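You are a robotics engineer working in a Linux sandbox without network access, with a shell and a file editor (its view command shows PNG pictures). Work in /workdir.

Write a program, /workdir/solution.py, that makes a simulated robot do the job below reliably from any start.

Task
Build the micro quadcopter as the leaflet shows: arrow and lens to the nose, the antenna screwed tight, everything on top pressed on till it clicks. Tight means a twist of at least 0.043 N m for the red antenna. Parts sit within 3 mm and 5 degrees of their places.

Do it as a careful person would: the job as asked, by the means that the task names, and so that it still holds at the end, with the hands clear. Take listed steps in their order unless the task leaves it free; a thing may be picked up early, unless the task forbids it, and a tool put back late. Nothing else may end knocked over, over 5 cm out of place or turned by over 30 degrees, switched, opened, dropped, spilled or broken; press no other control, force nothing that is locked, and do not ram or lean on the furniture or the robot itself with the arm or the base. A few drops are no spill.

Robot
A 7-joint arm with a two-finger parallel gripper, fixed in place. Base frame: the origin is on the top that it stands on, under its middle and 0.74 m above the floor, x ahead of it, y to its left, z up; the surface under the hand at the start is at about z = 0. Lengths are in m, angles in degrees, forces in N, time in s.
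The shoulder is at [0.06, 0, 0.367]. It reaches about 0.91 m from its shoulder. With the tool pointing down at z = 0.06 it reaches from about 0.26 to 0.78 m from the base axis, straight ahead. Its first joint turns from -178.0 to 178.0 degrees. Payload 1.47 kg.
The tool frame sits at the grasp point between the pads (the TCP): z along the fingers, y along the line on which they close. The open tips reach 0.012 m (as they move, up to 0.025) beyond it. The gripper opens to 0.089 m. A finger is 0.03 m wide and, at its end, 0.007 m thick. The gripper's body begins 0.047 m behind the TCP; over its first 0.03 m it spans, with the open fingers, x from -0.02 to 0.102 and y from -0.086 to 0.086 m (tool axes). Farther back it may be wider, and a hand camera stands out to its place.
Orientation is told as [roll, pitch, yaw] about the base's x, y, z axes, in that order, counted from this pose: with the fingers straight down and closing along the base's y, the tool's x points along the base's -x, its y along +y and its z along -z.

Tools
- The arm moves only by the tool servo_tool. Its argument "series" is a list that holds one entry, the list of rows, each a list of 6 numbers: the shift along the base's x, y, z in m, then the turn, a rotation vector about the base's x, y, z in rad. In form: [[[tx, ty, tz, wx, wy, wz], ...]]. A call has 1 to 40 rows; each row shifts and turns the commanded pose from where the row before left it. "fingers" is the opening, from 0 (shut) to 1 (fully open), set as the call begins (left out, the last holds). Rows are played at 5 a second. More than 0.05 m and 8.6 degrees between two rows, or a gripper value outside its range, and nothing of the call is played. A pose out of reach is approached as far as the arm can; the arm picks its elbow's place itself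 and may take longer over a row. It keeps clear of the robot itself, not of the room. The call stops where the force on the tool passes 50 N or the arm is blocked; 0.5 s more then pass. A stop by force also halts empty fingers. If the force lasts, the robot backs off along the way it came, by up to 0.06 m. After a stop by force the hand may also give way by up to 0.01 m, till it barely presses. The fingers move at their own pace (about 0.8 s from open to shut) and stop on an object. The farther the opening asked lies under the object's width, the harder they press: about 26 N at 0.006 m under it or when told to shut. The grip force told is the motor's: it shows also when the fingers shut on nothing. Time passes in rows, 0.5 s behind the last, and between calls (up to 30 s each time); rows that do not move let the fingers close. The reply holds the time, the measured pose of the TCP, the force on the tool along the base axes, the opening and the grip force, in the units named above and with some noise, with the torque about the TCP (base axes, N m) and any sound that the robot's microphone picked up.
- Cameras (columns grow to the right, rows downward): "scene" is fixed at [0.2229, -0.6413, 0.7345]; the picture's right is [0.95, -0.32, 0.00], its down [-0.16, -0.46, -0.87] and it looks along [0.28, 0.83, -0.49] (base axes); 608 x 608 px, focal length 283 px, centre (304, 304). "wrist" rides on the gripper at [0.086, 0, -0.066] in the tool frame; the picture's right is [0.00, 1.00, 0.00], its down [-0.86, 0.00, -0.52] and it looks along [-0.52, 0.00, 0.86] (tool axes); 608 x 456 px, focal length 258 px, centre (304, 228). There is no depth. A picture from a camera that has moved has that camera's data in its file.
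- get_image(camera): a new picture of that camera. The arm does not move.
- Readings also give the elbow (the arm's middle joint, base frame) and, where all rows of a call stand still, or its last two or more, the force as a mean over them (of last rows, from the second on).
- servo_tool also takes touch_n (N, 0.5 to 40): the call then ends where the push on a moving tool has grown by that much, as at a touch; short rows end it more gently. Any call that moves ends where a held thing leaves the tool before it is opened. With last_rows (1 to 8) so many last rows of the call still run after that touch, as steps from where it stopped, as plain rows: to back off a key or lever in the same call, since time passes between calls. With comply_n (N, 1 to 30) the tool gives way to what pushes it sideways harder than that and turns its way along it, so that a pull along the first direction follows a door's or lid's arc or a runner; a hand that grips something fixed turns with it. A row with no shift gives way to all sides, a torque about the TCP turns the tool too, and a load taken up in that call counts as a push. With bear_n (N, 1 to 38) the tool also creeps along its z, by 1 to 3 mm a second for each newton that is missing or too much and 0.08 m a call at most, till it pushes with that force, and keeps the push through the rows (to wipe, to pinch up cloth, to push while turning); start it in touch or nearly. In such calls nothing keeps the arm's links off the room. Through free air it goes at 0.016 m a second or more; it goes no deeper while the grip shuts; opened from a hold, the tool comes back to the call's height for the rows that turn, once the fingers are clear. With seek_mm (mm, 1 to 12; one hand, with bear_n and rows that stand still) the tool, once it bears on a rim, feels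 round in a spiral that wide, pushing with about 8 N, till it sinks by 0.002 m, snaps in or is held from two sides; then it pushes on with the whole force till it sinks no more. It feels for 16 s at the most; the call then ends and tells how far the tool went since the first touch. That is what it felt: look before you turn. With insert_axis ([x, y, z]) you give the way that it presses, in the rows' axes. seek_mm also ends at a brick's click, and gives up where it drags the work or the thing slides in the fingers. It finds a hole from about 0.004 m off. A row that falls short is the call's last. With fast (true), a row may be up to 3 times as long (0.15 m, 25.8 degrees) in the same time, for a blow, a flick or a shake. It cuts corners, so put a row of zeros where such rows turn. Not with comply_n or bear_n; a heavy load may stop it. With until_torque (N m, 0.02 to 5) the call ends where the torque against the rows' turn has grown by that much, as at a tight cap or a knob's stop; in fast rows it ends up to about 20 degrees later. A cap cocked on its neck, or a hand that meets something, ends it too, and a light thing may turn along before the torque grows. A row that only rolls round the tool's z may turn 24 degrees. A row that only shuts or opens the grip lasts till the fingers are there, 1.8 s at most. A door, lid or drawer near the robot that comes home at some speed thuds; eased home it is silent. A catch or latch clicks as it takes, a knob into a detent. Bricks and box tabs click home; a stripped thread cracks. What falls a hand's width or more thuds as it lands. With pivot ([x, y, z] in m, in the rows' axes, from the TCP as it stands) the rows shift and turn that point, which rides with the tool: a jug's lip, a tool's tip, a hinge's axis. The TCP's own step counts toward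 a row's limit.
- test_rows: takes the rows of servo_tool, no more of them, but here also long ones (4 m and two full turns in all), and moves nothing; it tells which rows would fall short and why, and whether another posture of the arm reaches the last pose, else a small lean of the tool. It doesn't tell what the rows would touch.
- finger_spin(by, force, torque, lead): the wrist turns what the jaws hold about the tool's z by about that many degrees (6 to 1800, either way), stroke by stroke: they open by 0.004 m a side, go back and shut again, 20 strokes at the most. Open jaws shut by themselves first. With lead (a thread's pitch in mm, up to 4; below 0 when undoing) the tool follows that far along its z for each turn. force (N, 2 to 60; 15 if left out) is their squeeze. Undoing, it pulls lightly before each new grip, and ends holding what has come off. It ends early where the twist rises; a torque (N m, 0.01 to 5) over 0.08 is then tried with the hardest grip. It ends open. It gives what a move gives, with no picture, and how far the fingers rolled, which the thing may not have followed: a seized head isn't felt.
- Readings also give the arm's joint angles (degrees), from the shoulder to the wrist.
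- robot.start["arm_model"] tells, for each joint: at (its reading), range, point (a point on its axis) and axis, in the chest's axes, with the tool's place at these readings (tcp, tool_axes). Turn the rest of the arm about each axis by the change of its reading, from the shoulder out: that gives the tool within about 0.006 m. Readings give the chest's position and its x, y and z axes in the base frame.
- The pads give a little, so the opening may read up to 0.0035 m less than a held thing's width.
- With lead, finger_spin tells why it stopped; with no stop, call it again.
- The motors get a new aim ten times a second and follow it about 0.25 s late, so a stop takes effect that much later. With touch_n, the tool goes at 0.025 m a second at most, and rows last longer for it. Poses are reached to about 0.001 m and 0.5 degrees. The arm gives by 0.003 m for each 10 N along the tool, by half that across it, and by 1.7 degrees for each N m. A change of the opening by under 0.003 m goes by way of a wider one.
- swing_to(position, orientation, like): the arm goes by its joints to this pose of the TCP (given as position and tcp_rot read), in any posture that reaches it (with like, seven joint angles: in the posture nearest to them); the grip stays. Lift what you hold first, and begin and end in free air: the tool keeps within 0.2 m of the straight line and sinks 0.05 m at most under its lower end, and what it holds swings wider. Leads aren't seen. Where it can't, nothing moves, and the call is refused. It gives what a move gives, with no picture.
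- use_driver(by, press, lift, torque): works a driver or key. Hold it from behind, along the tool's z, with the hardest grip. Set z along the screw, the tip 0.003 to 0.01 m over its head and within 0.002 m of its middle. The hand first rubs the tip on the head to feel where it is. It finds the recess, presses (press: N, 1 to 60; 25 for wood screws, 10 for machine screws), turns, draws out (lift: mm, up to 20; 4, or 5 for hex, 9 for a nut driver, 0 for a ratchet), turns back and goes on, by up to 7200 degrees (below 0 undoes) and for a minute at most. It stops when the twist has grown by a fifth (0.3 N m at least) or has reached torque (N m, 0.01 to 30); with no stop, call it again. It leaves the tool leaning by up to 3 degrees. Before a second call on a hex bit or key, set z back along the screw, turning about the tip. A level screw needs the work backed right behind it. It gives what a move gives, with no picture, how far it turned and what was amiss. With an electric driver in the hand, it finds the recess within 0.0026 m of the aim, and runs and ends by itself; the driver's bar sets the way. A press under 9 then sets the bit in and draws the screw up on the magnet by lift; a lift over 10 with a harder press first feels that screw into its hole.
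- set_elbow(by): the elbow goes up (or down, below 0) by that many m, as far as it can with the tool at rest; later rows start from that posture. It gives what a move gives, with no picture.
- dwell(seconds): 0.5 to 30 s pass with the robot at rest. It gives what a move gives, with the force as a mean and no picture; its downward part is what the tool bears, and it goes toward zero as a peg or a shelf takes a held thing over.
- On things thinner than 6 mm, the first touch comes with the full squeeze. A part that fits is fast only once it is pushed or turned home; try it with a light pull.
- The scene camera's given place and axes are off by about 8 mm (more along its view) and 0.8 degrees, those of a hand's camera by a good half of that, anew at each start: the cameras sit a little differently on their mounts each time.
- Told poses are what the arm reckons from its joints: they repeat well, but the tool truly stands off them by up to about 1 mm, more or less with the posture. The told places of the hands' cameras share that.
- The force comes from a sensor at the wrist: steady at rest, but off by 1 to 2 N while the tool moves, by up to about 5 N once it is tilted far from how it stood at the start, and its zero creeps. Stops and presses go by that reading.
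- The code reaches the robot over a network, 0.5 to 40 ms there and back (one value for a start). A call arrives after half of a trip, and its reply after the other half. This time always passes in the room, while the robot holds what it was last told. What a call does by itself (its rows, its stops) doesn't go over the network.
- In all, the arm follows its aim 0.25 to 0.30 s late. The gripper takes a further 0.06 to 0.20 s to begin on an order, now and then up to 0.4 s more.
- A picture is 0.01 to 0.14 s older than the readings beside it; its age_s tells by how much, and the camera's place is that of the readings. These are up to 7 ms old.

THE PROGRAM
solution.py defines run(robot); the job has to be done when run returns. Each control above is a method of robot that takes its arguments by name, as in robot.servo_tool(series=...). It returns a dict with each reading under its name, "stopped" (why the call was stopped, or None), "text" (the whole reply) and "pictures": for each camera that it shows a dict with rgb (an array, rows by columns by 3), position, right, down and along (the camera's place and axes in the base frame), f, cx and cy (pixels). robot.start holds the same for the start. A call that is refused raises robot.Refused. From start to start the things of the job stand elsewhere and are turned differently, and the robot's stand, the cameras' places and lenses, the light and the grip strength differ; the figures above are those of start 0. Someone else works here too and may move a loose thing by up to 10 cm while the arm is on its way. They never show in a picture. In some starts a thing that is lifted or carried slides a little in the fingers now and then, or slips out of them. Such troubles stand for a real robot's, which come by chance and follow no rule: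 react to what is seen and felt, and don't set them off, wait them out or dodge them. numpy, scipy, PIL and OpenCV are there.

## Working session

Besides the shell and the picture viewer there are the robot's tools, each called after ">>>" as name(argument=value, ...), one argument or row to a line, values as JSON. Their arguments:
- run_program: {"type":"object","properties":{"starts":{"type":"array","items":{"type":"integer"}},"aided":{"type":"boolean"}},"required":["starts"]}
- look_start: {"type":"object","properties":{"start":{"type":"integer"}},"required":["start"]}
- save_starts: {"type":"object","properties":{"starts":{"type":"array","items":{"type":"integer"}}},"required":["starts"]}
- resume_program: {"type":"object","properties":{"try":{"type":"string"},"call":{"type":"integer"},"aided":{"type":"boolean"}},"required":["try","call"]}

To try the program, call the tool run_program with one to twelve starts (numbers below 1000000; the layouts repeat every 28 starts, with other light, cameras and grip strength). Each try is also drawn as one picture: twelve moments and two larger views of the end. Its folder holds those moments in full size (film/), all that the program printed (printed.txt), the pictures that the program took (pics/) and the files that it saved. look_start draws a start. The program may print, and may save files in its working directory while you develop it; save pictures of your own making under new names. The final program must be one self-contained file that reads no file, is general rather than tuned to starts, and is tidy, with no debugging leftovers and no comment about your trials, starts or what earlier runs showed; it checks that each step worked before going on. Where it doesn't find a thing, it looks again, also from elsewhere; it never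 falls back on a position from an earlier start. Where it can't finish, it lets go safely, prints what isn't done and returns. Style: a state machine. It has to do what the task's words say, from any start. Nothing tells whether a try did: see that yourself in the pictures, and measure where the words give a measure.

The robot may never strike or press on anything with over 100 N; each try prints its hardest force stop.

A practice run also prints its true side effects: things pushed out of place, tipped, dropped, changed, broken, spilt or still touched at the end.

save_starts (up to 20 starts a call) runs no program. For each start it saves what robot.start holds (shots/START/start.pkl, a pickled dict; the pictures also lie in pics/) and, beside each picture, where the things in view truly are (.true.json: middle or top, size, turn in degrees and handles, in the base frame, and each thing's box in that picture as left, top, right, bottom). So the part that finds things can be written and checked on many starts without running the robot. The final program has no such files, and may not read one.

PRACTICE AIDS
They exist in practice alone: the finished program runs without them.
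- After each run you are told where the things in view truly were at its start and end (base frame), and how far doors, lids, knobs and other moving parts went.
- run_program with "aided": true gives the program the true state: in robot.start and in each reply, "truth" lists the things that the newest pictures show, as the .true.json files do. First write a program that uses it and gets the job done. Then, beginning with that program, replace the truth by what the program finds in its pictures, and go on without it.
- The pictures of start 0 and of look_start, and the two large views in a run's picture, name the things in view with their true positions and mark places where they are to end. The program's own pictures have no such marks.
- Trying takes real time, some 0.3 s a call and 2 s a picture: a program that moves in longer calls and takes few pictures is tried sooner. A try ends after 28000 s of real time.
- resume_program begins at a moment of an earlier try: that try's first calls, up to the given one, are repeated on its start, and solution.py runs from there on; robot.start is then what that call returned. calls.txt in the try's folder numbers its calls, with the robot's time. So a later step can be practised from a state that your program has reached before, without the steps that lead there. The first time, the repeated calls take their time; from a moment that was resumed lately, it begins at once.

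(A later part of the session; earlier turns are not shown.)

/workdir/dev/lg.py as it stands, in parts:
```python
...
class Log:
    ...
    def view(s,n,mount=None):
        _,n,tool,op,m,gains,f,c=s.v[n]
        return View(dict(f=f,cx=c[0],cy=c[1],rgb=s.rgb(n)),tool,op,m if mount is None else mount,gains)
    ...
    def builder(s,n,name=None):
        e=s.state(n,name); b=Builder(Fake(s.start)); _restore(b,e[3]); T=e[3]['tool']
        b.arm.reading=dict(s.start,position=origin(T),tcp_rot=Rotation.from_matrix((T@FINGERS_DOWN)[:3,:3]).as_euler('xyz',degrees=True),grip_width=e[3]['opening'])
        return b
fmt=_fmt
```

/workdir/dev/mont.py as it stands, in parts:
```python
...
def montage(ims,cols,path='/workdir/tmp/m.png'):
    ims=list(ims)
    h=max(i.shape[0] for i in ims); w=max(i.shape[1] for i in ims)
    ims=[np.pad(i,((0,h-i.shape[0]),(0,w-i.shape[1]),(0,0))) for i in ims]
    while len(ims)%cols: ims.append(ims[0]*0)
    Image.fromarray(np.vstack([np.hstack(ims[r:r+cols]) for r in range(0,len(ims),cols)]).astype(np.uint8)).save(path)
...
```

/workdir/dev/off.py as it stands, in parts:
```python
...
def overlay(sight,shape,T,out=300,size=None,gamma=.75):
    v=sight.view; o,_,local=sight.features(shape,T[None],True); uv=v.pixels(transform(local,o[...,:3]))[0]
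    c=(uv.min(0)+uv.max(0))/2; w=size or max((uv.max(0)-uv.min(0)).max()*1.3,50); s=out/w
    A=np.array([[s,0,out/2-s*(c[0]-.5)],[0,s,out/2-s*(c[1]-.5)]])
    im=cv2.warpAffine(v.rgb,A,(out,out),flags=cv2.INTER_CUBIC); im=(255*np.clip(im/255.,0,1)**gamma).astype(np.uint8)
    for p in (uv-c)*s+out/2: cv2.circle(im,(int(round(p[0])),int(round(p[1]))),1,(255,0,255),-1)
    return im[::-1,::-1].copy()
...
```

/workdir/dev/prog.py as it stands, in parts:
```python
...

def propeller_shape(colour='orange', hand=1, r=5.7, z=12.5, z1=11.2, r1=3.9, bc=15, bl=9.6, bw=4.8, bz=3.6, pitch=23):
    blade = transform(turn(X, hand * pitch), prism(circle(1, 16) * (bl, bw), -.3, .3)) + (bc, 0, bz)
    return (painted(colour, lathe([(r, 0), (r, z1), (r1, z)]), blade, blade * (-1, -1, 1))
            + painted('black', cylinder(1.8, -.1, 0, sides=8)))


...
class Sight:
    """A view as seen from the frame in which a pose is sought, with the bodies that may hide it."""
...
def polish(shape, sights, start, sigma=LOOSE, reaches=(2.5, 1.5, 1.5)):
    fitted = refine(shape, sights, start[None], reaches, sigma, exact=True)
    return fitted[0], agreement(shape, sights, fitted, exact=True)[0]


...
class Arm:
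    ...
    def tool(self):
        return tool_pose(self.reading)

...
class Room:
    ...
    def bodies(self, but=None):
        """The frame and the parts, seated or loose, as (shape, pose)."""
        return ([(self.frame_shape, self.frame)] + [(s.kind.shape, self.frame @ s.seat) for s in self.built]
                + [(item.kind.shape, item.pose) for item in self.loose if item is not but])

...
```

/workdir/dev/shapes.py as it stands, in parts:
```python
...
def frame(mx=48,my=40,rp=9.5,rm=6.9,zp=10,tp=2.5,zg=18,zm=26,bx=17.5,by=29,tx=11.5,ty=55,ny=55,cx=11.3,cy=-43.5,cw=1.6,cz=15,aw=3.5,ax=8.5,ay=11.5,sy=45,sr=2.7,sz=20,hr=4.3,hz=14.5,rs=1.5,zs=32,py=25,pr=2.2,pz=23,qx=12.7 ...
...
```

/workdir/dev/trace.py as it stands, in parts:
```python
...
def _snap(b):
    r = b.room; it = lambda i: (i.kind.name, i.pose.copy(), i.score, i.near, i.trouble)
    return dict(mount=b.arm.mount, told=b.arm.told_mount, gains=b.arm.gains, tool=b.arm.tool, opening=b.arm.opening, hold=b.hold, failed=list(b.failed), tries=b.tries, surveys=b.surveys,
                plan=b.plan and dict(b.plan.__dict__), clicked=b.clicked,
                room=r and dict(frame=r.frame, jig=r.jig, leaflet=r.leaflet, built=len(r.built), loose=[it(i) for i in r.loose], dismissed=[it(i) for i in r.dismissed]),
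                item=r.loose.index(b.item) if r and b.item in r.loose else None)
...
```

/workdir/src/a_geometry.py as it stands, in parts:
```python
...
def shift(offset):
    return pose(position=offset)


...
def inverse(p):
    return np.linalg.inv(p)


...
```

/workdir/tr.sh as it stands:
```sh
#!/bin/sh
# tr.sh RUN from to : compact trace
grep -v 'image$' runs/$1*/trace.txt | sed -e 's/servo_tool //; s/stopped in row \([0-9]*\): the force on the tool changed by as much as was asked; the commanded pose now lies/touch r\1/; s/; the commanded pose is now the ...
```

```bash
cd /workdir; cp dev/prog.py dev/v015.py; for s in 6 8 16 1 10 13 21 27; do echo "--- $s"; grep -h "on_seat\|== check" runs/015_start$s/trace.txt | paste - - | sed -e 's/== check //; s/tries=[0-9]* built=[0-9]* //; s/(.*score [0-9.]*\t//; s/ t=[0-9.]*//; s/propeller/p/; s/on_seat//; s/clicked=/c=/; s/True/T/g; s/False/F/g; s/score //; s/  */ /g' | cut -c1-80 | paste - - ; done; grep -c pop runs/015*/trace.txt; grep -ho "HEARD.*" runs/015*/trace.txt | sort | uniq -c
```

```text
--- 6
#51 flight controller T c=F 0.63 off (0.4,0.0,0.8) tilt 0.0 yaw -0.3	#75 camera T c=T 0.67 off (0.0,-0.0,1.6) tilt 0.1 yaw -1.4
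#98 cover T c=T 0.75 off (-0.0,-0.0,0.7) tilt 0.3 yaw -0.3	#127 battery T c=T 0.76 off (-0.2,0.2,0.1) tilt 0.2 yaw -0.4
#156 antenna T c=T 0.71 off (0.0,0.4,0.7) tilt 0.6 yaw -0.1	#196 duct T c=T 0.51 off (0.1,-0.1,0.6) tilt 0.3 yaw 0.2
#223 duct T c=T 0.67 off (0.1,0.2,0.8) tilt 0.1 yaw -0.4	#258 duct T c=T 0.58 off (0.1,0.1,0.9) tilt 0.3 yaw 0.0
#285 duct T c=T 0.72 off (0.1,-0.1,0.6) tilt 0.1 yaw -0.2	#329 orange p T c=T 0.73 off (0.0,0.2,1.0) tilt 0.4 yaw -0.3
#352 green p T c=T 0.68 off (0.0,-0.2,0.2) tilt 0.3 yaw -0.2	#390 green p T c=T 0.74 off (-0.1,-0.0,0.9) tilt 0.2 yaw -0.2
#413 orange p T c=T 0.75 off (0.1,0.1,0.3) tilt 0.4 yaw 0.0	
--- 8
#110 flight controller T c=F 0.59 off (-0.1,-0.5,1.1) tilt 0.1 yaw 0.1	#136 camera T c=T 0.77 off (-0.1,0.0,0.0) tilt 0.2 yaw -0.5
#159 cover T c=T 0.67 off (-0.0,0.2,0.8) tilt 0.2 yaw -0.1	#389 battery T c=T 0.63 off (0.0,0.2,0.8) tilt 0.2 yaw -0.1
#418 antenna T c=T 0.75 off (-0.3,0.6,0.0) tilt 0.9 yaw 0.0	#444 duct T c=T 0.53 off (0.2,0.2,0.8) tilt 0.1 yaw 1.3
#470 duct T c=T 0.70 off (-0.0,-0.3,1.0) tilt 0.1 yaw -2.3	#496 duct T c=T 0.56 off (0.2,-0.4,1.4) tilt 0.4 yaw 0.1
#521 duct T c=T 0.66 off (0.2,0.2,1.0) tilt 0.2 yaw -0.0	#559 orange p T c=T 0.69 off (-0.1,0.2,0.6) tilt 0.4 yaw 0.1
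#582 green p T c=T 0.69 off (0.0,0.0,0.2) tilt 0.7 yaw 0.2	#605 green p T c=T 0.67 off (0.2,0.3,0.6) tilt 0.7 yaw -0.3
#628 orange p T c=T 0.68 off (0.2,0.2,0.5) tilt 0.2 yaw -0.5	
--- 16
#79 flight controller T c=F 0.61 off (-0.1,0.4,-0.2) tilt 0.4 yaw -0.4	#105 camera T c=T 0.70 off (-0.1,-0.1,1.5) tilt 0.2 yaw -1.2
#128 cover T c=T 0.70 off (0.1,0.0,0.5) tilt 0.1 yaw -0.0	#159 battery T c=T 0.69 off (0.2,-0.2,0.7) tilt 0.5 yaw -0.2
#188 antenna T c=T 0.74 off (0.3,0.7,-0.1) tilt 0.7 yaw 0.0	#215 duct T c=T 0.69 off (0.3,0.2,0.9) tilt 0.2 yaw -0.3
#238 duct T c=T 0.54 off (0.0,-0.4,0.8) tilt 0.1 yaw 0.0	#264 duct T c=T 0.60 off (0.1,-0.0,0.9) tilt 0.4 yaw -2.7
#290 duct T c=T 0.63 off (0.1,-0.2,0.9) tilt 0.2 yaw 0.5	#314 orange p T c=T 0.71 off (0.0,0.0,0.6) tilt 0.5 yaw 0.4
#337 green p T c=T 0.66 off (-0.0,-0.0,0.3) tilt 0.1 yaw -0.3	#360 green p T c=T 0.67 off (-0.1,0.2,-0.4) tilt 0.8 yaw 0.3
#383 orange p T c=T 0.69 off (0.1,0.1,0.0) tilt 0.5 yaw 0.1	
--- 1
#51 flight controller T c=F 0.61 off (0.6,-0.1,1.3) tilt 0.2 yaw -0.4	#75 camera T c=T 0.72 off (0.0,-0.2,0.8) tilt 0.2 yaw -0.7
#99 cover T c=T 0.73 off (-0.4,-0.2,0.5) tilt 0.3 yaw 0.2	#126 battery T c=T 0.74 off (0.2,-0.2,1.0) tilt 0.3 yaw -0.2
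#155 antenna T c=T 0.78 off (-0.4,0.1,0.1) tilt 0.2 yaw 0.3	#181 duct T c=T 0.73 off (0.3,-0.1,1.0) tilt 0.2 yaw 0.2
#205 duct T c=T 0.70 off (-0.6,-0.4,1.1) tilt 0.2 yaw -0.8	#232 duct T c=T 0.64 off (0.2,0.2,0.6) tilt 0.1 yaw -0.4
#282 duct T c=T 0.64 off (0.2,-0.1,0.8) tilt 0.2 yaw 0.9	#306 orange p T c=T 0.79 off (0.1,-0.0,0.1) tilt 0.6 yaw 0.5
#329 green p T c=T 0.74 off (0.0,-0.2,0.5) tilt 0.2 yaw -0.2	#352 green p T c=T 0.76 off (-0.3,0.2,0.3) tilt 0.2 yaw 0.6
#375 orange p T c=T 0.80 off (-0.0,-0.0,0.5) tilt 0.5 yaw 0.0	
--- 10
#51 flight controller T c=F 0.63 off (-0.6,-0.1,0.9) tilt 0.2 yaw 0.0	#74 camera T c=T 0.73 off (0.7,-0.0,0.9) tilt 0.4 yaw -0.0
#98 cover T c=T 0.73 off (0.4,0.0,0.8) tilt 0.1 yaw 0.2	#181 battery T c=T 0.73 off (-0.1,0.2,-0.0) tilt 0.3 yaw 0.2
#214 antenna T c=T 0.77 off (0.1,0.4,-0.4) tilt 0.6 yaw 0.2	#241 duct T c=T 0.72 off (0.1,-0.1,0.9) tilt 0.2 yaw 0.3
#264 duct T c=T 0.71 off (0.0,-0.1,1.0) tilt 0.2 yaw 0.1	#303 duct T c=T 0.56 off (0.4,-0.0,0.8) tilt 0.3 yaw -0.1
#329 duct T c=T 0.69 off (0.0,0.3,1.3) tilt 0.2 yaw 0.0	#353 orange p T c=T 0.79 off (0.2,-0.1,0.3) tilt 0.3 yaw -0.4
#376 green p T c=T 0.73 off (0.0,-0.1,0.2) tilt 0.6 yaw 0.0	#399 green p T c=T 0.68 off (0.0,0.0,0.9) tilt 0.1 yaw -0.4
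#447 orange p T c=T 0.71 off (-0.3,-0.1,0.1) tilt 0.2 yaw -0.4	
--- 13
#51 flight controller T c=F 0.56 off (0.1,-0.0,1.4) tilt 0.3 yaw 0.6	#78 camera T c=T 0.73 off (0.3,0.1,0.4) tilt 0.2 yaw -0.1
#101 cover T c=T 0.64 off (0.5,0.1,0.6) tilt 0.4 yaw -0.2	#130 battery T c=T 0.62 off (0.4,0.0,0.7) tilt 0.2 yaw -0.1
#182 antenna T c=T 0.75 off (-0.3,0.3,-0.7) tilt 0.5 yaw -0.2	#208 duct T c=T 0.61 off (-0.2,0.2,0.7) tilt 0.0 yaw 0.3
#234 duct T c=T 0.46 off (-0.1,-0.1,0.2) tilt 0.1 yaw 0.8	#260 duct T c=T 0.58 off (-0.0,-0.1,0.8) tilt 0.4 yaw 0.3
#305 duct T c=T 0.63 off (-0.2,-0.2,0.4) tilt 0.2 yaw -0.1	#328 orange p T c=T 0.71 off (0.2,-0.5,2.7) tilt 0.1 yaw 0.4
#351 green p T c=T 0.68 off (-0.0,-0.2,-0.5) tilt 0.6 yaw 0.1	#374 green p T c=T 0.69 off (0.0,0.3,0.0) tilt 0.6 yaw -0.0
#397 orange p T c=T 0.73 off (0.3,-0.2,-0.7) tilt 0.1 yaw 0.6	
--- 21
#51 flight controller T c=F 0.62 off (0.4,-0.3,0.0) tilt 0.1 yaw 0.7	#128 camera T c=T 0.74 off (0.3,-0.2,0.6) tilt 0.4 yaw 0.0
#152 cover T c=T 0.76 off (0.3,0.1,0.6) tilt 0.4 yaw -0.0	#175 battery T c=T 0.80 off (-0.2,-0.2,0.7) tilt 0.1 yaw -0.6
#204 antenna T c=T 0.76 off (0.6,0.2,0.1) tilt 0.4 yaw 0.0	#230 duct T c=T 0.49 off (-0.1,0.2,0.5) tilt 0.2 yaw -0.3
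#257 duct T c=T 0.72 off (0.0,-0.2,0.9) tilt 0.2 yaw 0.2	#283 duct T c=T 0.59 off (0.2,-0.3,1.5) tilt 0.1 yaw -0.1
#384 duct T c=T 0.71 off (-0.2,0.2,2.1) tilt 0.3 yaw 0.5	
--- 27
#60 flight controller T c=F 0.69 off (0.2,0.1,1.2) tilt 0.1 yaw 0.2	#87 camera F c=F 0.76 off (0.2,-0.1,2.0) tilt 0.5 yaw 0.7
 T c=F 0.79 off (-0.2,0.1,1.8) tilt 0.6 yaw 0.5	#116 cover (374.5,279.5,37.1) ti	 T c=T 0.74 off (-0.1,0.0,0.5) tilt 0.3 yaw -0.1	#139 battery (374.5,279.7,56.6)
 T c=T 0.72 off (0.2,0.3,0.4) tilt 0.2 yaw 0.3	#214 antenna (374.5,326.6,42.0) t	 T c=T 0.77 off (0.1,0.4,0.2) tilt 0.6 yaw 0.2	#250 duct (324.7,237.8,37.5) tilt
 T c=T 0.63 off (-0.1,0.2,0.3) tilt 0.1 yaw 0.1	#277 duct (324.4,321.6,37.9) til	 T c=T 0.74 off (0.1,-0.1,1.0) tilt 0.4 yaw 0.3	#309 duct (424.7,238.1,37.4) til
 T c=T 0.70 off (0.4,-0.4,0.3) tilt 0.2 yaw -0.1	#365 duct (425.0,321.9,37.6) ti	 T c=T 0.68 off (0.4,0.4,0.3) tilt 0.2 yaw -0.6	#388 orange p (324.4,237.9,50.9)
 T c=T 0.77 off (-0.1,-0.2,0.5) tilt 0.5 yaw 0.2	#411 green p (324.7,321.5,51.1)	 T c=T 0.78 off (0.1,0.0,0.0) tilt 0.2 yaw -0.4	#450 green p (424.3,238.3,51.0) 
 T c=T 0.78 off (0.1,0.0,-0.5) tilt 0.4 yaw 0.6	#498 orange p (423.9,322.1,50.4)	 T c=T 0.76 off (0.3,0.2,-0.1) tilt 0.3 yaw -0.0	
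runs/015_start1/trace.txt:0
runs/015_start10/trace.txt:1
runs/015_start13/trace.txt:1
runs/015_start16/trace.txt:1
runs/015_start21/trace.txt:0
runs/015_start27/trace.txt:0
runs/015_start6/trace.txt:1
runs/015_start8/trace.txt:1
     78 HEARD snap
      5 HEARD snap, pop
```

View /workdir/runs/015_start27/film.png

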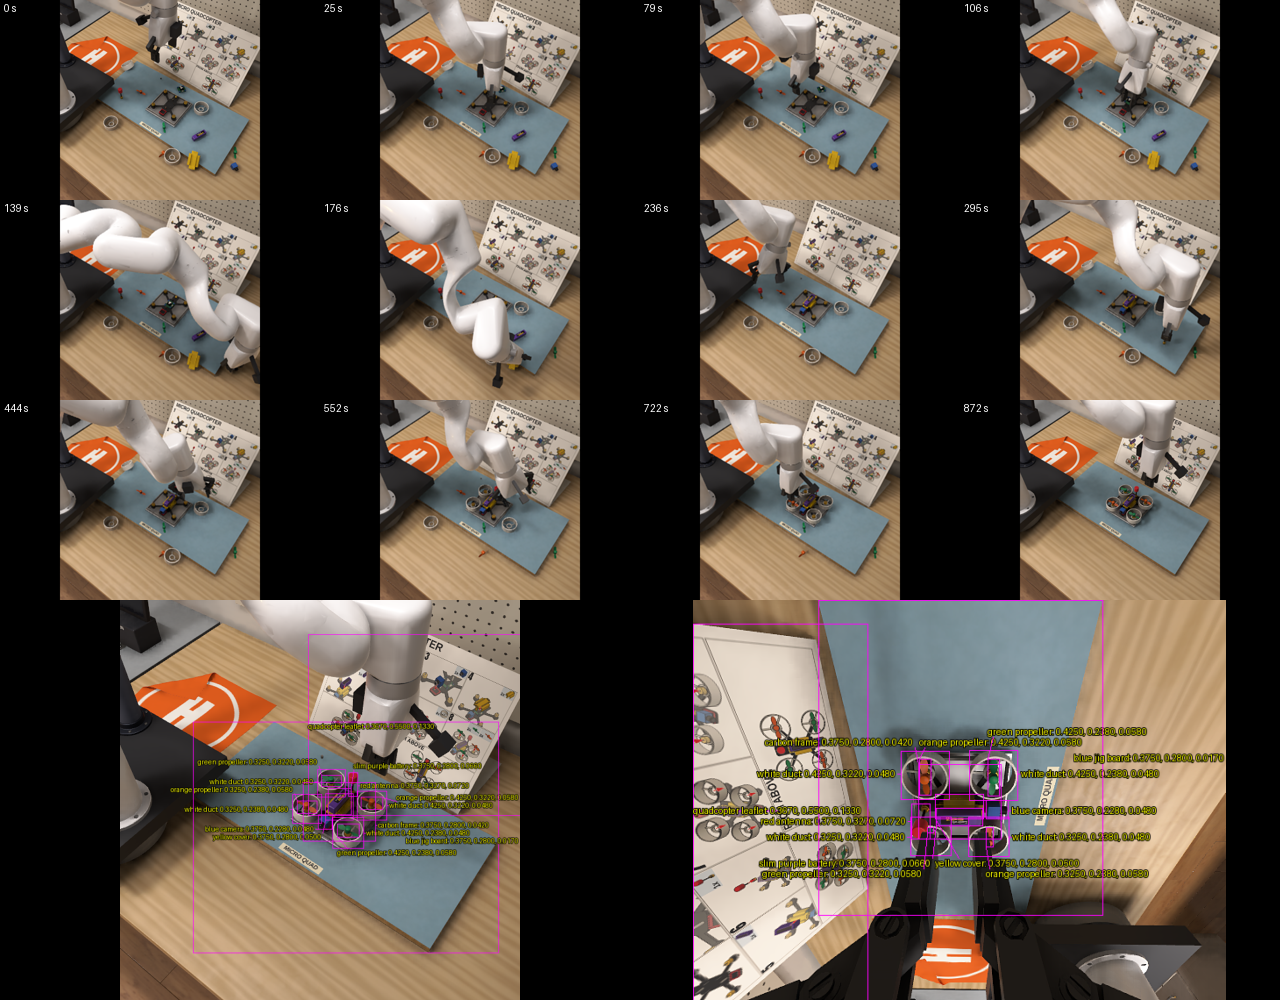

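```bash
cd /workdir && for s in 6 8 10 13 16; do n=$(grep "pop" runs/015_start$s/trace.txt | grep -o '#[0-9]*' | head -1 | tr -d '#'); echo "--- $s"; grep "grip_for\|== seat\|pop" runs/015_start$s/trace.txt | grep -B2 pop | head -2 | cut -c1-110; ./tr.sh 015_start$s $((n-1)) $((n+3)) 220 | sed 's/on the rows line,as far along as the tool got//'; done; echo; ./tr.sh 015_start27 70 94 220 | sed 's/on the rows line,as far along as the tool got//'
```

```text
--- 6
  grip_for 0.1s direct=True w=16.6 open=32.6 lean=0 slant=0 heading=-63 at=[-0.  0. 33.]
== seat #117 t=179.3 tries=0 built=3 battery (518.6,140.3,18.0) tilt 0.0 yaw -135.8 score 0.70
  #121 t=185.6 3 {touch_n: 3} p=[0.4757,0.28,0.0961] rot=[0.1,-0.2,-89.5] F=[0.2,-0.1,-0.4] w=0.0168 g=24.3
  #122 t=188.1 11 {touch_n: 10} p=[0.476,0.2799,0.0888] rot=[0.0,-0.1,-89.6] F=[-0.3,-0.3,0.2] w=0.0168 g=24.2 STOP touch r10  HEARD snap,pop
  #123 t=189.3 3 p=[0.4761,0.2796,0.0946] rot=[-0.4,0.0,-90.1] F=[-0.1,-0.2,-0.6] w=0.0168 g=23.6
  #125 t=191.2 10 {touch_n: 10} p=[0.4761,0.28,0.0888] rot=[-0.4,-0.1,-90.1] F=[0.1,-0.4,0.5] w=0.0168 g=24.1 STOP touch r7 
--- 8
  grip_for 0.1s direct=True w=16.6 open=32.6 lean=0 slant=0 heading=-88 at=[-0.  0. 33.]
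== seat #379 t=508.2 tries=7 built=3 battery (558.5,-192.3,18.0) tilt 0.0 yaw 160.4 score 0.64
  #383 t=515.2 3 {touch_n: 3} p=[0.464,-0.0658,0.097] rot=[0.1,0.0,-134.8] F=[0.0,-0.3,-0.7] w=0.0167 g=27.9
  #384 t=517.5 11 {touch_n: 10} p=[0.4638,-0.0661,0.0893] rot=[0.1,0.0,-134.8] F=[-0.7,-0.4,0.5] w=0.0167 g=27.9 STOP touch r9  HEARD snap,pop
  #385 t=518.7 3 p=[0.4641,-0.066,0.0943] rot=[0.1,0.0,-134.8] F=[-0.3,-0.4,-1.3] w=0.0167 g=28.3
  #387 t=520.7 9 {touch_n: 10} p=[0.4639,-0.0665,0.0894] rot=[0.1,-0.1,-134.9] F=[-0.5,-0.5,0.0] w=0.0167 g=28.5 STOP touch r7 
--- 10
  grip_for 0.1s direct=True w=16.6 open=32.6 lean=0 slant=0 heading=-87 at=[-0.  0. 33.]
== seat #170 t=249.7 tries=2 built=3 battery (652.9,199.0,18.0) tilt 0.0 yaw -158.8 score 0.67
  #175 t=257.4 1 {touch_n: 3} p=[0.4748,0.2807,0.0972] rot=[-0.3,0.2,-89.6] F=[0.0,0.0,-0.2] w=0.0168 g=27.9
  #176 t=260.0 11 {touch_n: 10} p=[0.4756,0.2803,0.0892] rot=[-0.3,0.1,-89.6] F=[-0.5,-0.1,0.8] w=0.0168 g=27.6 STOP touch r10  HEARD snap,pop
  #177 t=261.1 3 p=[0.475,0.2805,0.0948] rot=[-0.3,0.2,-89.7] F=[0.5,-0.2,-0.4] w=0.0168 g=27.9
  #179 t=263.4 10 {touch_n: 10} p=[0.4752,0.2807,0.0893] rot=[-0.3,0.1,-89.6] F=[-0.4,-0.4,0.8] w=0.0168 g=27.6 STOP touch r8 
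--- 13
  grip_for 0.1s direct=True w=16.6 open=32.6 lean=34 slant=0 heading=39 at=[-0.  0. 33.]
== seat #120 t=183.4 tries=0 built=3 battery (500.3,83.1,13.9) tilt 34.2 yaw -36.5 score 0.55
  #124 t=188.2 3 {touch_n: 3} p=[0.4757,0.2289,0.0979] rot=[-1.5,0.6,-89.1] F=[-0.3,-0.7,-0.3] w=0.0172 g=27.8
  #125 t=190.6 11 {touch_n: 10} p=[0.4761,0.2292,0.0903] rot=[-1.5,0.6,-89.1] F=[-0.5,-0.7,0.1] w=0.0172 g=27.7 STOP touch r9  HEARD snap,pop
  #126 t=191.8 3 p=[0.4758,0.2295,0.0952] rot=[-1.5,0.6,-89.6] F=[-0.3,-0.5,-0.6] w=0.0172 g=28.0
  #128 t=193.5 9 {touch_n: 10} p=[0.4765,0.2297,0.0902] rot=[-1.5,0.7,-89.6] F=[-0.3,-0.6,0.9] w=0.0172 g=28.1 STOP touch r6 
--- 16
  grip_for 0.1s direct=True w=16.6 open=32.6 lean=0 slant=0 heading=24 at=[-0. -0. 33.]
== seat #148 t=222.1 tries=0 built=3 battery (458.2,162.0,18.0) tilt 0.0 yaw 135.6 score 0.57
  #153 t=226.9 1 {touch_n: 3} p=[0.425,0.2801,0.0965] rot=[0.1,-0.3,-89.8] F=[0.3,0.1,-0.2] w=0.0168 g=19.9
  #154 t=229.5 11 {touch_n: 10} p=[0.4252,0.2803,0.0895] rot=[-0.3,-0.3,-89.2] F=[0.2,-0.4,1.0] w=0.0168 g=19.7 STOP touch r10  HEARD snap,pop
  #155 t=230.7 3 p=[0.4233,0.2803,0.0932] rot=[0.2,-0.6,-89.7] F=[2.0,0.4,-0.7] w=0.0168 g=19.4
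  #157 t=232.7 9 {touch_n: 10} p=[0.4236,0.2805,0.0893] rot=[0.0,-0.6,-89.7] F=[0.2,-0.1,1.1] w=0.0168 g=19.8 STOP touch r7 

== grip #70 t=131.7 tries=0 built=1 camera (702.9,210.2,-0.0) tilt 0.0 yaw 59.4 score 0.66
  grip_for 0.1s direct=True w=18.6 open=34.6 lean=0 slant=0 heading=-49 at=[-0. -0. 32.]
  #71 t=133.5 1 {fingers: 0.389} p=[0.6637,0.1891,0.0826] rot=[-31.9,15.3,130.8] F=[0.2,0.3,-0.8] w=0.0346 g=0.1
  #73 t=136.3 11 p=[0.7033,0.2093,0.073] rot=[-0.1,-0.1,149.3] F=[-0.2,0.3,0.1] w=0.0346 g=0.0
  confirm True (703.0,210.2,-0.0) tilt 0.0 yaw 59.4
  #76 t=138.9 9 {touch_n: 4} p=[0.7034,0.2095,0.0317] rot=[-0.1,-0.1,149.3] F=[-0.1,0.4,-0.1] w=0.0346 g=0.0
  #77 t=140.1 1 {fingers: 0.0} p=[0.7034,0.2097,0.0317] rot=[-0.2,-0.1,149.3] F=[-0.2,0.4,-0.2] w=0.0191 g=28.1
  #78 t=141.7 5 p=[0.7032,0.2099,0.0719] rot=[-0.1,-0.1,149.3] F=[-0.4,0.4,0.0] w=0.0191 g=27.8
  hold moved 1.06 turned 1.4 score 0.61 part (703.1,210.2,39.3) tilt 1.4 yaw 59.4
== seat #79 t=141.7 tries=0 built=1 camera (703.0,210.2,-0.0) tilt 0.0 yaw 59.4 score 0.66
  #81 t=145.8 17 p=[0.3742,0.2316,0.086] rot=[-0.2,-1.5,90.4] F=[-0.1,0.3,-0.1] w=0.0187 g=28.0
  hold moved 1.18 turned 4.0 score 0.56 part (374.3,231.7,52.6) tilt 4.0 yaw 0.5
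  frame (374.5,279.6,26.0) tilt 0.0 yaw 0.1
  #83 t=147.2 3 {touch_n: 3} p=[0.3744,0.2306,0.0767] rot=[-0.2,-5.2,90.0] F=[0.1,0.3,-0.3] w=0.0187 g=28.2
  #84 t=149.3 10 {touch_n: 10} p=[0.3753,0.2304,0.0709] rot=[-0.2,-5.3,89.9] F=[-0.7,0.3,1.9] w=0.0187 g=27.6 STOP touch r8 
  #85 t=151.8 12 {touch_n: 22} p=[0.3753,0.2304,0.0707] rot=[0.1,-5.7,89.9] F=[-0.4,0.1,2.7] w=0.0187 g=28.0 STOP touch r10 
  #86 t=152.8 1 {fingers: 0.288} p=[0.3748,0.2303,0.0702] rot=[0.1,-5.7,89.9] F=[-0.1,0.4,-0.2] w=0.0259 g=0.1
  #87 t=154.2 4 p=[0.3737,0.2294,0.1095] rot=[0.1,-5.7,89.9] F=[0.3,0.4,-0.3] w=0.0259 g=0.0
== check #87 t=154.2 tries=0 built=1 camera (375.2,232.9,37.4) tilt 0.3 yaw 0.1 score 0.66
  on_seat False clicked=False score 0.76 off (0.2,-0.1,2.0) tilt 0.5 yaw 0.7
  #90 t=158.3 17 {fingers: 1.0} p=[0.3794,0.2291,0.1332] rot=[-0.1,0.2,-179.9] F=[-0.1,0.3,0.0] w=0.0889 g=0.0
  #93 t=163.1 20 {fingers: 1.0} p=[0.3717,0.2325,0.1331] rot=[0.0,0.3,-60.2] F=[-0.3,0.3,0.0] w=0.0889 g=0.1
  on_seat True clicked=False score 0.79 off (-0.2,0.1,1.8) tilt 0.6 yaw 0.5
== choose #94 t=163.1 tries=0 built=2 
== inspect #94 t=163.1 tries=0 built=2 cover (579.2,145.5,16.4) tilt 37.7 yaw -166.4 score 0.66
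```

```bash
cd /workdir && cat > tmp/u5.py <<'EOF'
import sys; sys.path.insert(0,'/workdir/dev')
from lg import *
ims=[]
for s,n in ((6,124),(8,386),(10,178),(13,127),(16,156)):
    L=Log(f'015_start{s}'); b=L.builder(n,'seat'); room=b.room
    pre=max(k for k in L.v if k<n)
    for m in (pre,n):
        v=L.view(m); hiding=room.bodies()[1:len(room.built)+1]+[(b.item.kind.shape,v.tool@b.hold)]
        S=Sight(v,hiding=hiding)
        r=[polish(room.frame_shape,[S],shift(z*Z)@room.frame,(.002,.002,.005,.02,.02,.02),(4,2.5,1.5,1.5)) for z in (0,.003,.006)]
        p,sc=max(r,key=lambda f:f[1]); print(s,m,fmt(inverse(room.frame)@p),round(sc,2))
        ims.append(overlay(S,room.frame_shape,room.frame,400))
montage(ims[:4],4)
EOF
python tmp/u5.py
```

```text
6 120 (0.0,0.0,0.3) tilt 0.1 yaw -0.1 0.56
6 124 (0.2,0.3,0.2) tilt 0.1 yaw -0.2 0.56
8 382 (-0.1,0.1,0.4) tilt 0.3 yaw -0.0 0.54
8 386 (-0.2,0.9,0.5) tilt 0.3 yaw -0.1 0.53
10 173 (0.3,-0.1,0.3) tilt 0.2 yaw -0.0 0.6
10 178 (0.1,0.3,0.2) tilt 0.1 yaw 0.1 0.57
13 123 (0.4,0.1,0.4) tilt 0.2 yaw -0.1 0.52
13 127 (0.4,0.3,0.5) tilt 0.2 yaw -0.1 0.51
16 151 (-0.2,0.0,-0.1) tilt 0.2 yaw -0.1 0.57
16 156 (-0.2,0.3,0.2) tilt 0.1 yaw -0.1 0.58
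```

```bash
cd /workdir && cat > tmp/u5.py <<'EOF'
import sys; sys.path.insert(0,'/workdir/dev')
from lg import *
ims=[]
for s,n in ((6,124),(8,386),(10,178),(13,127),(16,156)):
    L=Log(f'015_start{s}'); b=L.builder(n,'seat'); room=b.room
    pre=max(k for k in L.v if k<n); post=min(k for k in L.v if k>n)
    cov=b.steps[2]; C=room.frame@cov.seat; bat=b.steps[3]
    for m in (pre,n,post):
        v=L.view(m); hiding=[(b.item.kind.shape,v.tool@b.hold if m!=post else room.frame@bat.seat)]
        S=Sight(v,hiding=hiding)
        r=[polish(cov.kind.shape,[S],shift(z*Z)@C,(.001,.001,.005,.02,.02,.02),(4,2.5,1.5,1.5)) for z in (0,.003,.006)]
        p,sc=max(r,key=lambda f:f[1]); print(s,m,fmt(inverse(C)@p),round(sc,2))
        ims.append(overlay(S,cov.kind.shape,C,400))
montage(ims[:3]+ims[-3:],3)
EOF
python tmp/u5.py
```

```text
6 120 (-0.1,0.0,0.4) tilt 0.4 yaw -0.2 0.62
6 124 (0.2,0.2,5.7) tilt 0.2 yaw -0.4 0.51
6 128 (-0.1,0.5,0.2) tilt 0.1 yaw -0.3 0.54
8 382 (-0.2,0.1,0.5) tilt 0.2 yaw -0.2 0.5
8 386 (-0.2,0.7,4.3) tilt 0.2 yaw -0.1 0.42
8 390 (-0.1,0.5,0.4) tilt 0.2 yaw 0.2 0.48
10 173 (0.2,-0.0,0.8) tilt 0.3 yaw 0.1 0.63
10 178 (-0.3,0.3,5.5) tilt 0.1 yaw -0.2 0.48
10 182 (0.1,0.5,0.1) tilt 0.1 yaw 0.3 0.57
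13 123 (0.3,0.2,0.6) tilt 0.4 yaw -0.1 0.5
13 127 (0.2,0.2,5.1) tilt 0.2 yaw -0.3 0.39
13 131 (0.7,0.1,-0.0) tilt 0.2 yaw -0.3 0.44
16 151 (-0.3,-0.2,-0.0) tilt 0.4 yaw -0.2 0.58
16 156 (-0.7,0.1,3.5) tilt 0.3 yaw 0.0 0.47
16 160 (-0.3,0.2,-0.4) tilt 0.1 yaw -0.0 0.52
```

View /workdir/tmp/m.png

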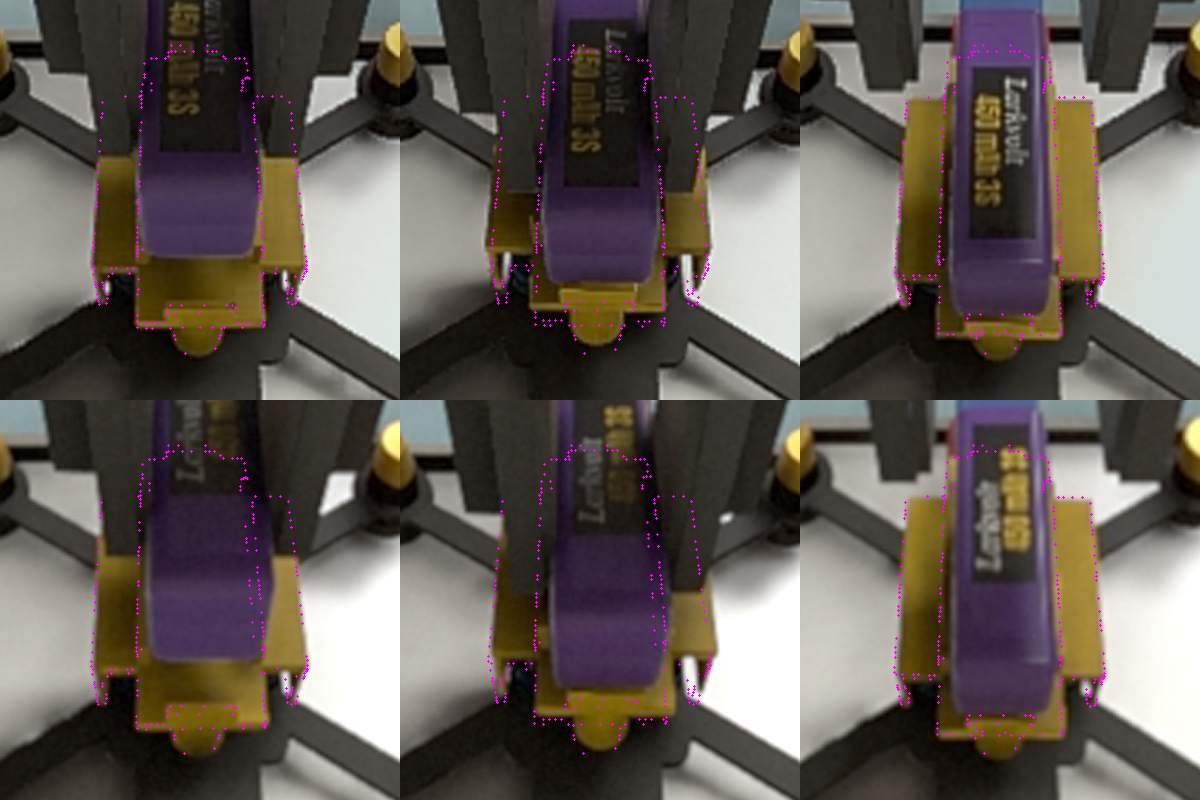

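```bash
cd /workdir && sed -n '30,48p;58,76p;84,104p' runs/007_start0/printed.txt | cut -c1-130; for s in 1 21 27; do grep -A8 "== seat.*battery" runs/015_start$s/trace.txt | grep "hold\|touch_n': 10\|touch_n': 3" | sed 's/STOP.*got//' | cut -c1-170; done; for s in 6 8 10 13 16; do grep -A8 "== seat.*battery" runs/015_start$s/trace.txt | grep "hold"; done
```

```text
[{'name': 'green flight controller', 'centre': [0.375, 0.28, 0.044], 'size': [0.033, 0.033, 0.013], 'yaw': 0.0, 'tilt': 0, 'foot_t
== blue camera
at [0.2 0.  0.4] [-0.2, 0.0, 0.6] {}
grip 0.019 26.3 [-0.2, -0.2, 0.0] {'mean force': [-0.02, -0.28, 0.35]}
[ 0.4 -0.2  6.2] cmd 5.7 [ 0.  -0.3 -0.2] [0.04, -0.04, 0.01] 0.019 {}
[ 0.3 -0.3  5.1] cmd 4.7 [ 0.1  0.1 -0.3] [-0.01, -0.03, 0.01] 0.019 {}
[ 0.3 -0.8  4.3] cmd 3.7 [-0.1 -0.8  1. ] [0.0, -0.04, 0.01] 0.019 {}
[ 0.4 -1.   3.9] cmd 2.7 [-0.3 -1.4  1.9] [0.01, -0.06, 0.02] 0.019 {}
[-0.1 -1.2  1.6] cmd 1.7 [ 0.6  0.1 -0.6] [-0.04, 0.02, 0.0] 0.019 {}
[ 0.  -0.8  1.3] cmd 0.7 [-0.2 -2.8 -0.1] [-0.03, -0.02, 0.04] 0.019 {}
[ 0.2 -0.7  0.9] cmd -0.3 [ 0.1 -1.5  1.4] [-0.07, -0.04, 0.02] 0.019 {}
[ 0.  -1.5 -0.2] cmd -1.3 [-1.6 -4.4  4.9] [-0.02, -0.08, 0.03] 0.019 {'heard': 'snap'}
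[ 0.  -1.6 -0.2] cmd -2.3 [-2.2 -4.2  6.6] [-0.01, -0.07, 0.01] 0.019 {}
[ 0.  -1.6 -0.2] cmd -3.3 [-3.1 -4.8  9.5] [-0.02, -0.06, 0.01] 0.019 {}
[ 0.1 -1.6 -0.2] cmd -4.3 [-3.8 -5.5 12. ] [-0.04, -0.02, 0.01] 0.019 {}
[ 0.1 -1.5 -0.2] cmd -5.3 [-2.9 -6.7 14.3] [-0.04, 0.01, 0.04] 0.019 {}
[ 0.1 -1.5 -0.3] cmd -6.3 [-3.7 -7.3 16.8] [-0.07, 0.04, 0.04] 0.019 {}
[ 0.1 -1.5 -0.3] cmd -7.3 [-4.7 -8.2 19.8] [-0.04, 0.03, 0.05] 0.019 {}
[ 0.2 -1.5 -0.3] cmd -8.3 [-5.5 -8.7 22.6] [-0.08, 0.06, 0.05] 0.019 {}
at [-0.3 -0.2  0.4] [0.0, 0.0, -0.3] {}
grip 0.0384 25.8 [-0.2, 0.2, 0.0] {'mean force': [-0.32, 0.1, 0.05]}
[ 0.5 -0.9 14.1] cmd 14.0 [0.4 0.1 0. ] [-0.02, -0.01, 0.01] 0.0384 {}
[ 0.5 -0.6 13.1] cmd 13.0 [ 0.3 -0.3  0.4] [0.03, -0.03, 0.02] 0.0384 {}
[ 0.5 -0.8 12. ] cmd 12.0 [ 0.3 -0.3  0.2] [0.03, -0.02, 0.01] 0.0384 {}
[ 0.3 -0.8 11. ] cmd 11.0 [0.1 0.  0.6] [0.0, 0.0, 0.0] 0.0384 {}
[ 0.7 -0.9  9.8] cmd 9.0 [ 0.1 -0.2 -0.1] [0.01, -0.05, 0.01] 0.0384 {}
[ 0.2 -0.7  7.7] cmd 7.0 [ 0.3 -0.4  0. ] [0.05, -0.01, 0.0] 0.0384 {}
[ 0.4 -0.9  5.2] cmd 5.0 [ 0.6 -0.2  0.3] [0.02, 0.02, 0.01] 0.0384 {}
[ 0.4 -1.1  3.2] cmd 3.0 [ 0.3 -0.1 -0.1] [-0.01, -0.02, 0.01] 0.0384 {}
[ 0.6 -1.   2.3] cmd 2.0 [ 0.  -0.1 -0.3] [0.01, -0.05, 0.01] 0.0384 {}
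[ 0.8 -0.9  2. ] cmd 1.0 [-0.1 -0.2  1.8] [-0.03, -0.05, 0.02] 0.0384 {}
[ 0.3 -0.8  0.9] cmd -0.0 [-0.2  0.2  1.3] [-0.06, 0.04, 0.0] 0.0384 {'heard': 'snap'}
[ 0.3 -0.7  0.8] cmd -1.0 [-0.5 -0.1  3.4] [-0.14, 0.04, -0.01] 0.0384 {}
[ 0.4 -0.5  0.6] cmd -2.0 [-1.3 -0.6  5.7] [-0.21, 0.06, -0.03] 0.0384 {}
[ 0.4 -0.5  0.6] cmd -3.0 [-2.2 -1.3  8.9] [-0.26, 0.08, -0.03] 0.0384 {}
[ 0.5 -0.5  0.6] cmd -4.0 [-3.  -2.  11.5] [-0.27, 0.09, -0.02] 0.0384 {}
[ 0.5 -0.5  0.6] cmd -5.0 [-3.9 -2.7 14.4] [-0.29, 0.08, -0.01] 0.0384 {}
[ 0.6 -0.4  0.6] cmd -6.0 [-4.8 -3.5 16.7] [-0.29, 0.08, 0.0] 0.0384 {}
 pull [ 0.6 -0.4  0.5] [-1.5 -1.2  6.4] {}
 pull [ 0.6 -0.5  0.6] [0.1 0.1 1.3] {}
 pull [ 0.3 -1.   2.1] [ 0.1 -0.2 -0.4] {}
[{'name': 'yellow cover', 'centre': [0.375, 0.28, 0.05], 'size': [0.039, 0.063, 0.026], 'yaw': 0.0, 'tilt': 0, 'foot_top_z': [0.03
== slim purple battery
at [ 0.8 -1.6  1.2] [-1.3, -2.6, 2.7] {}
grip 0.0167 25.8 [-0.2, 0.3, 3.4] {'mean force': [-0.8, 0.3, 3.22]}
[ 0.3 -0.7  7.4] cmd 7.0 [-0.1 -0.2  0.1] [0.06, -0.05, 0.01] 0.0167 {}
[ 0.5 -0.4  6.2] cmd 6.0 [0.1 0.  0.1] [0.03, -0.02, 0.0] 0.0167 {}
[ 0.6 -0.4  5.1] cmd 5.0 [0.  0.2 0. ] [0.05, -0.01, 0.01] 0.0167 {}
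[ 0.6 -0.5  5.2] cmd 4.0 [ 0.   0.3 -0.1] [0.03, -0.02, 0.01] 0.0167 {}
[ 0.7 -0.5  3.3] cmd 2.0 [-0.4  0.3  4.1] [-0.05, 0.01, 0.0] 0.0167 {'heard': 'snap'}
[ 0.5 -0.3  2.7] cmd 1.0 [-2.1  2.4  2.8] [0.05, 0.02, -0.01] 0.0167 {}
[ 0.4 -0.2  2.7] cmd -0.0 [-1.   1.5  4.8] [-0.03, 0.09, 0.01] 0.0167 {}
[ 0.5 -0.2  2.7] cmd -1.0 [-3.2  1.2  8. ] [-0.02, 0.14, -0.01] 0.0167 {}
[ 0.5 -0.2  2.7] cmd -2.0 [-2.7 -0.1 10.2] [-0.05, 0.13, 0.01] 0.0167 {}
[ 0.6 -0.1  2.7] cmd -3.0 [-3.2 -0.7 12.8] [-0.08, 0.19, 0.01] 0.0167 {}
[ 0.7 -0.1  2.6] cmd -4.0 [-4.1 -1.3 15.3] [-0.12, 0.19, 0.01] 0.0167 {}
[ 0.8 -0.1  2.6] cmd -5.0 [-4.8 -2.  17.9] [-0.13, 0.23, 0.02] 0.0167 {}
[0.9 0.  2.6] cmd -6.0 [-5.6 -2.6 20.3] [-0.17, 0.24, 0.02] 0.0167 {}
[0.9 0.1 2.6] cmd -7.0 [-6.5 -3.2 23.2] [-0.2, 0.23, 0.02] 0.0167 {}
  hold moved 0.22 turned 0.5 score 0.62 part (425.4,278.3,74.4) tilt 0.2 yaw 179.1
  #123 t=191.6 servo_tool 3 {'touch_n': 3} p=[0.4255, 0.2788, 0.0977] rot=[0.3, 0.2, -89.6] F=[-0.2, -0.1, -0.3] w=0.0168 g=26.9
  #124 t=194.1 servo_tool 11 {'touch_n': 10} p=[0.4254, 0.2793, 0.09] rot=[0.3, 0.2, -89.6] F=[-0.6, -0.5, 0.5] w=0.0168 g=26.6  HEARD snap
  hold moved 0.30 turned 0.4 score 0.66 part (473.8,278.2,73.9) tilt 0.3 yaw 179.8
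  #172 t=247.3 servo_tool 3 {'touch_n': 3} p=[0.4738, 0.2793, 0.0967] rot=[0.3, 0.3, -90.0] F=[-0.2, 0.0, -0.2] w=0.0168 g=27.7
  #173 t=249.7 servo_tool 11 {'touch_n': 10} p=[0.4743, 0.2794, 0.0895] rot=[0.2, 0.0, -90.0] F=[0.0, 0.1, 0.4] w=0.0168 g=27.3  HEARD snap
  hold moved 0.16 turned 0.2 score 0.72 part (374.6,278.6,74.5) tilt 0.1 yaw -0.2
  #136 t=219.2 servo_tool 3 {'touch_n': 3} p=[0.3744, 0.2798, 0.0975] rot=[0.0, 0.1, -89.1] F=[-0.1, 0.6, -0.5] w=0.0173 g=28.5
  #137 t=221.7 servo_tool 11 {'touch_n': 10} p=[0.3748, 0.2798, 0.0899] rot=[-0.1, 0.0, -89.1] F=[-0.5, 0.0, 0.8] w=0.0173 g=27.7  HEARD snap
  hold moved 0.30 turned 0.8 score 0.66 part (476.2,280.2,74.5) tilt 0.7 yaw -1.1
  hold moved 0.22 turned 0.5 score 0.63 part (463.5,-66.4,73.9) tilt 0.2 yaw -45.4
  hold moved 0.21 turned 0.4 score 0.63 part (474.1,280.5,74.5) tilt 0.4 yaw -0.4
  hold moved 0.27 turned 1.5 score 0.60 part (474.5,229.5,74.5) tilt 1.1 yaw -0.6
  hold moved 0.29 turned 0.8 score 0.59 part (423.7,280.5,74.0) tilt 0.3 yaw 179.4
```

```bash
cd /workdir && cat > dev/exphead.py <<'EOF'
def tools(robot):
    z0 = robot.start['position']
    def show(tag, r):
        print(tag, ((np.array(r['position']) - z0) * 1e3).round(1), r['force'], r['grip_width'], r.get('heard') or '', (r['stopped'] or '')[8:18]); return r
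    def step(dz, n=1, still=0, **k):
        d = np.array([0, 0, dz]) if np.isscalar(dz) else np.array(dz)
        return show(f'{(d*1e3).round(1).tolist()}/{n} {k or ""}', robot.servo_tool(series=[[[*(d / n).tolist(), 0, 0, 0]] * n + [[0] * 6] * still], **k))
    return step
EOF
cat > dev/e.py <<'EOF'
def run(robot):
    step = tools(robot)
    r = step(-.016, 11, touch_n=10)
    print(r['text'][-300:])
    step(-.012, 12, touch_n=25)
    for h in (.009, .014, .025):
        step(h, 4)
        step(-h + .004, 4, touch_n=3)
        r = step(-.012, 12, touch_n=12)
        if r.get('heard'): break
EOF
cat dev/prog.py dev/exphead.py dev/e.py > solution.py
```

```text
(no output)
```

>>> resume_program(
  try="015_start6",
  call=121,
)

```text
start 6: the program ran to its end; ended at 207 s after 11 calls; force stops 0; side effects: mq battery is still touched; picture: runs/016_start6/film.png
truly, at the start (base frame, m): green flight controller middle [0.62, 0.108, 0.007], turned -58.0 degrees; blue camera middle [0.607, 0.177, 0.028], turned 46.0 degrees; yellow cover middle [0.756, 0.108, 0.013], turned -141.0 degrees; slim purple battery middle [0.518, 0.141, 0.028], turned -135.0 degrees; red antenna middle [0.397, 0.167, 0.048], turned -134.0 degrees; white duct middle [0.235, 0.205, 0.029], turned 0.0 degrees; white duct middle [0.593, 0.367, 0.029], turned 155.0 degrees; white duct middle [0.345, 0.086, 0.011], turned -43.0 degrees; white duct middle [0.314, 0.347, 0.029], turned 28.0 degrees; orange propeller middle [0.428, 0.083, 0.007], turned 132.0 degrees; orange propeller middle [0.826, 0.296, 0.007], turned 90.0 degrees; green propeller middle [0.687, 0.191, 0.025], turned 159.0 degrees; green propeller middle [0.462, 0.368, 0.025], turned -166.0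 degrees; carbon frame middle [0.475, 0.28, 0.042], turned 0.0 degrees; blue jig board middle [0.475, 0.28, 0.017], turned 0.0 degrees; quadcopter leaflet middle [0.49, 0.538, 0.133], turned -1.0 degrees
truly, at the end (base frame, m): green flight controller middle [0.475, 0.28, 0.044], turned 0.0 degrees; blue camera middle [0.475, 0.229, 0.047], turned -1.0 degrees; yellow cover middle [0.476, 0.281, 0.05], turned 0.0 degrees; slim purple battery middle [0.476, 0.281, 0.066], turned 1.0 degrees; red antenna middle [0.397, 0.167, 0.048], turned -134.0 degrees; white duct middle [0.235, 0.205, 0.029], turned 0.0 degrees; white duct middle [0.593, 0.367, 0.029], turned 155.0 degrees; white duct middle [0.345, 0.086, 0.011], turned -43.0 degrees; white duct middle [0.314, 0.347, 0.029], turned 28.0 degrees; orange propeller middle [0.428, 0.083, 0.007], turned 132.0 degrees; orange propeller middle [0.826, 0.296, 0.007], turned 90.0 degrees; green propeller middle [0.687, 0.191, 0.025], turned 159.0 degrees; green propeller middle [0.462, 0.368, 0.025], turned -166.0 degrees; carbon frame middle [0.475, 0.28, 0.042], turned 0.0 degrees; blue jig board middle [0.475, 0.28, 0.017], turned 0.0 degrees; quadcopter leaflet middle [0.49, 0.538, 0.133], turned -1.0 degrees
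[0.0, 0.0, -16.0]/11 {'touch_n': 10} [ 0.7  0.2 -7. ] [-0.3, -0.3, 0.5] 0.0168 snap, pop in row 9: 
 tool's z of: [270.0, -160.0]
chest position: [0.0001, 0.0001, 0.3671]
chest axes: [[1.0, 0.0, 0.0], [0.0, 1.0, 0.0], [0.0, 0.0, 1.0]]
heard: snap, pop
stopped in row 9: the force on the tool changed by as much as was asked; the commanded pose now lies on the row's line, as far along as the tool got
[0.0, 0.0, -12.0]/12 {'touch_n': 25} [ 1.2  0.2 -7.3] [-1.1, -0.8, 0.9] 0.0168  in row 12:
[0.0, 0.0, 9.0]/4  [0.6 0.2 1.3] [-0.1, -0.3, -0.7] 0.0168  
[0.0, 0.0, -5.0]/4 {'touch_n': 3} [ 0.7  0.1 -3.2] [-0.2, 0.2, -0.9] 0.0168  
[0.0, 0.0, -12.0]/12 {'touch_n': 12} [ 0.9  0.3 -7.4] [-0.5, -0.8, 1.1] 0.0168  in row 10:
[0.0, 0.0, 14.0]/4  [ 0.6 -0.2  6.6] [0.1, 0.1, -0.7] 0.0168  
[0.0, 0.0, -10.0]/4 {'touch_n': 3} [ 0.6  0.2 -3.2] [-0.2, 0.2, -1.1] 0.0168  
[0.0, 0.0, -12.0]/12 {'touch_n': 12} [ 0.8  0.5 -7.2] [-0.4, -0.5, 0.5] 0.0168  in row 10:
[0.0, 0.0, 25.0]/4  [ 0.7  0.4 17. ] [0.1, 0.0, -0.5] 0.0168  
[0.0, 0.0, -21.0]/4 {'touch_n': 3} [ 0.8 -0.1 -3.5] [0.1, -0.4, -0.3] 0.0168  
[0.0, 0.0, -12.0]/12 {'touch_n': 12} [ 0.8  0.1 -7.5] [-0.4, -0.5, 0.7] 0.0168  in row 11:
```

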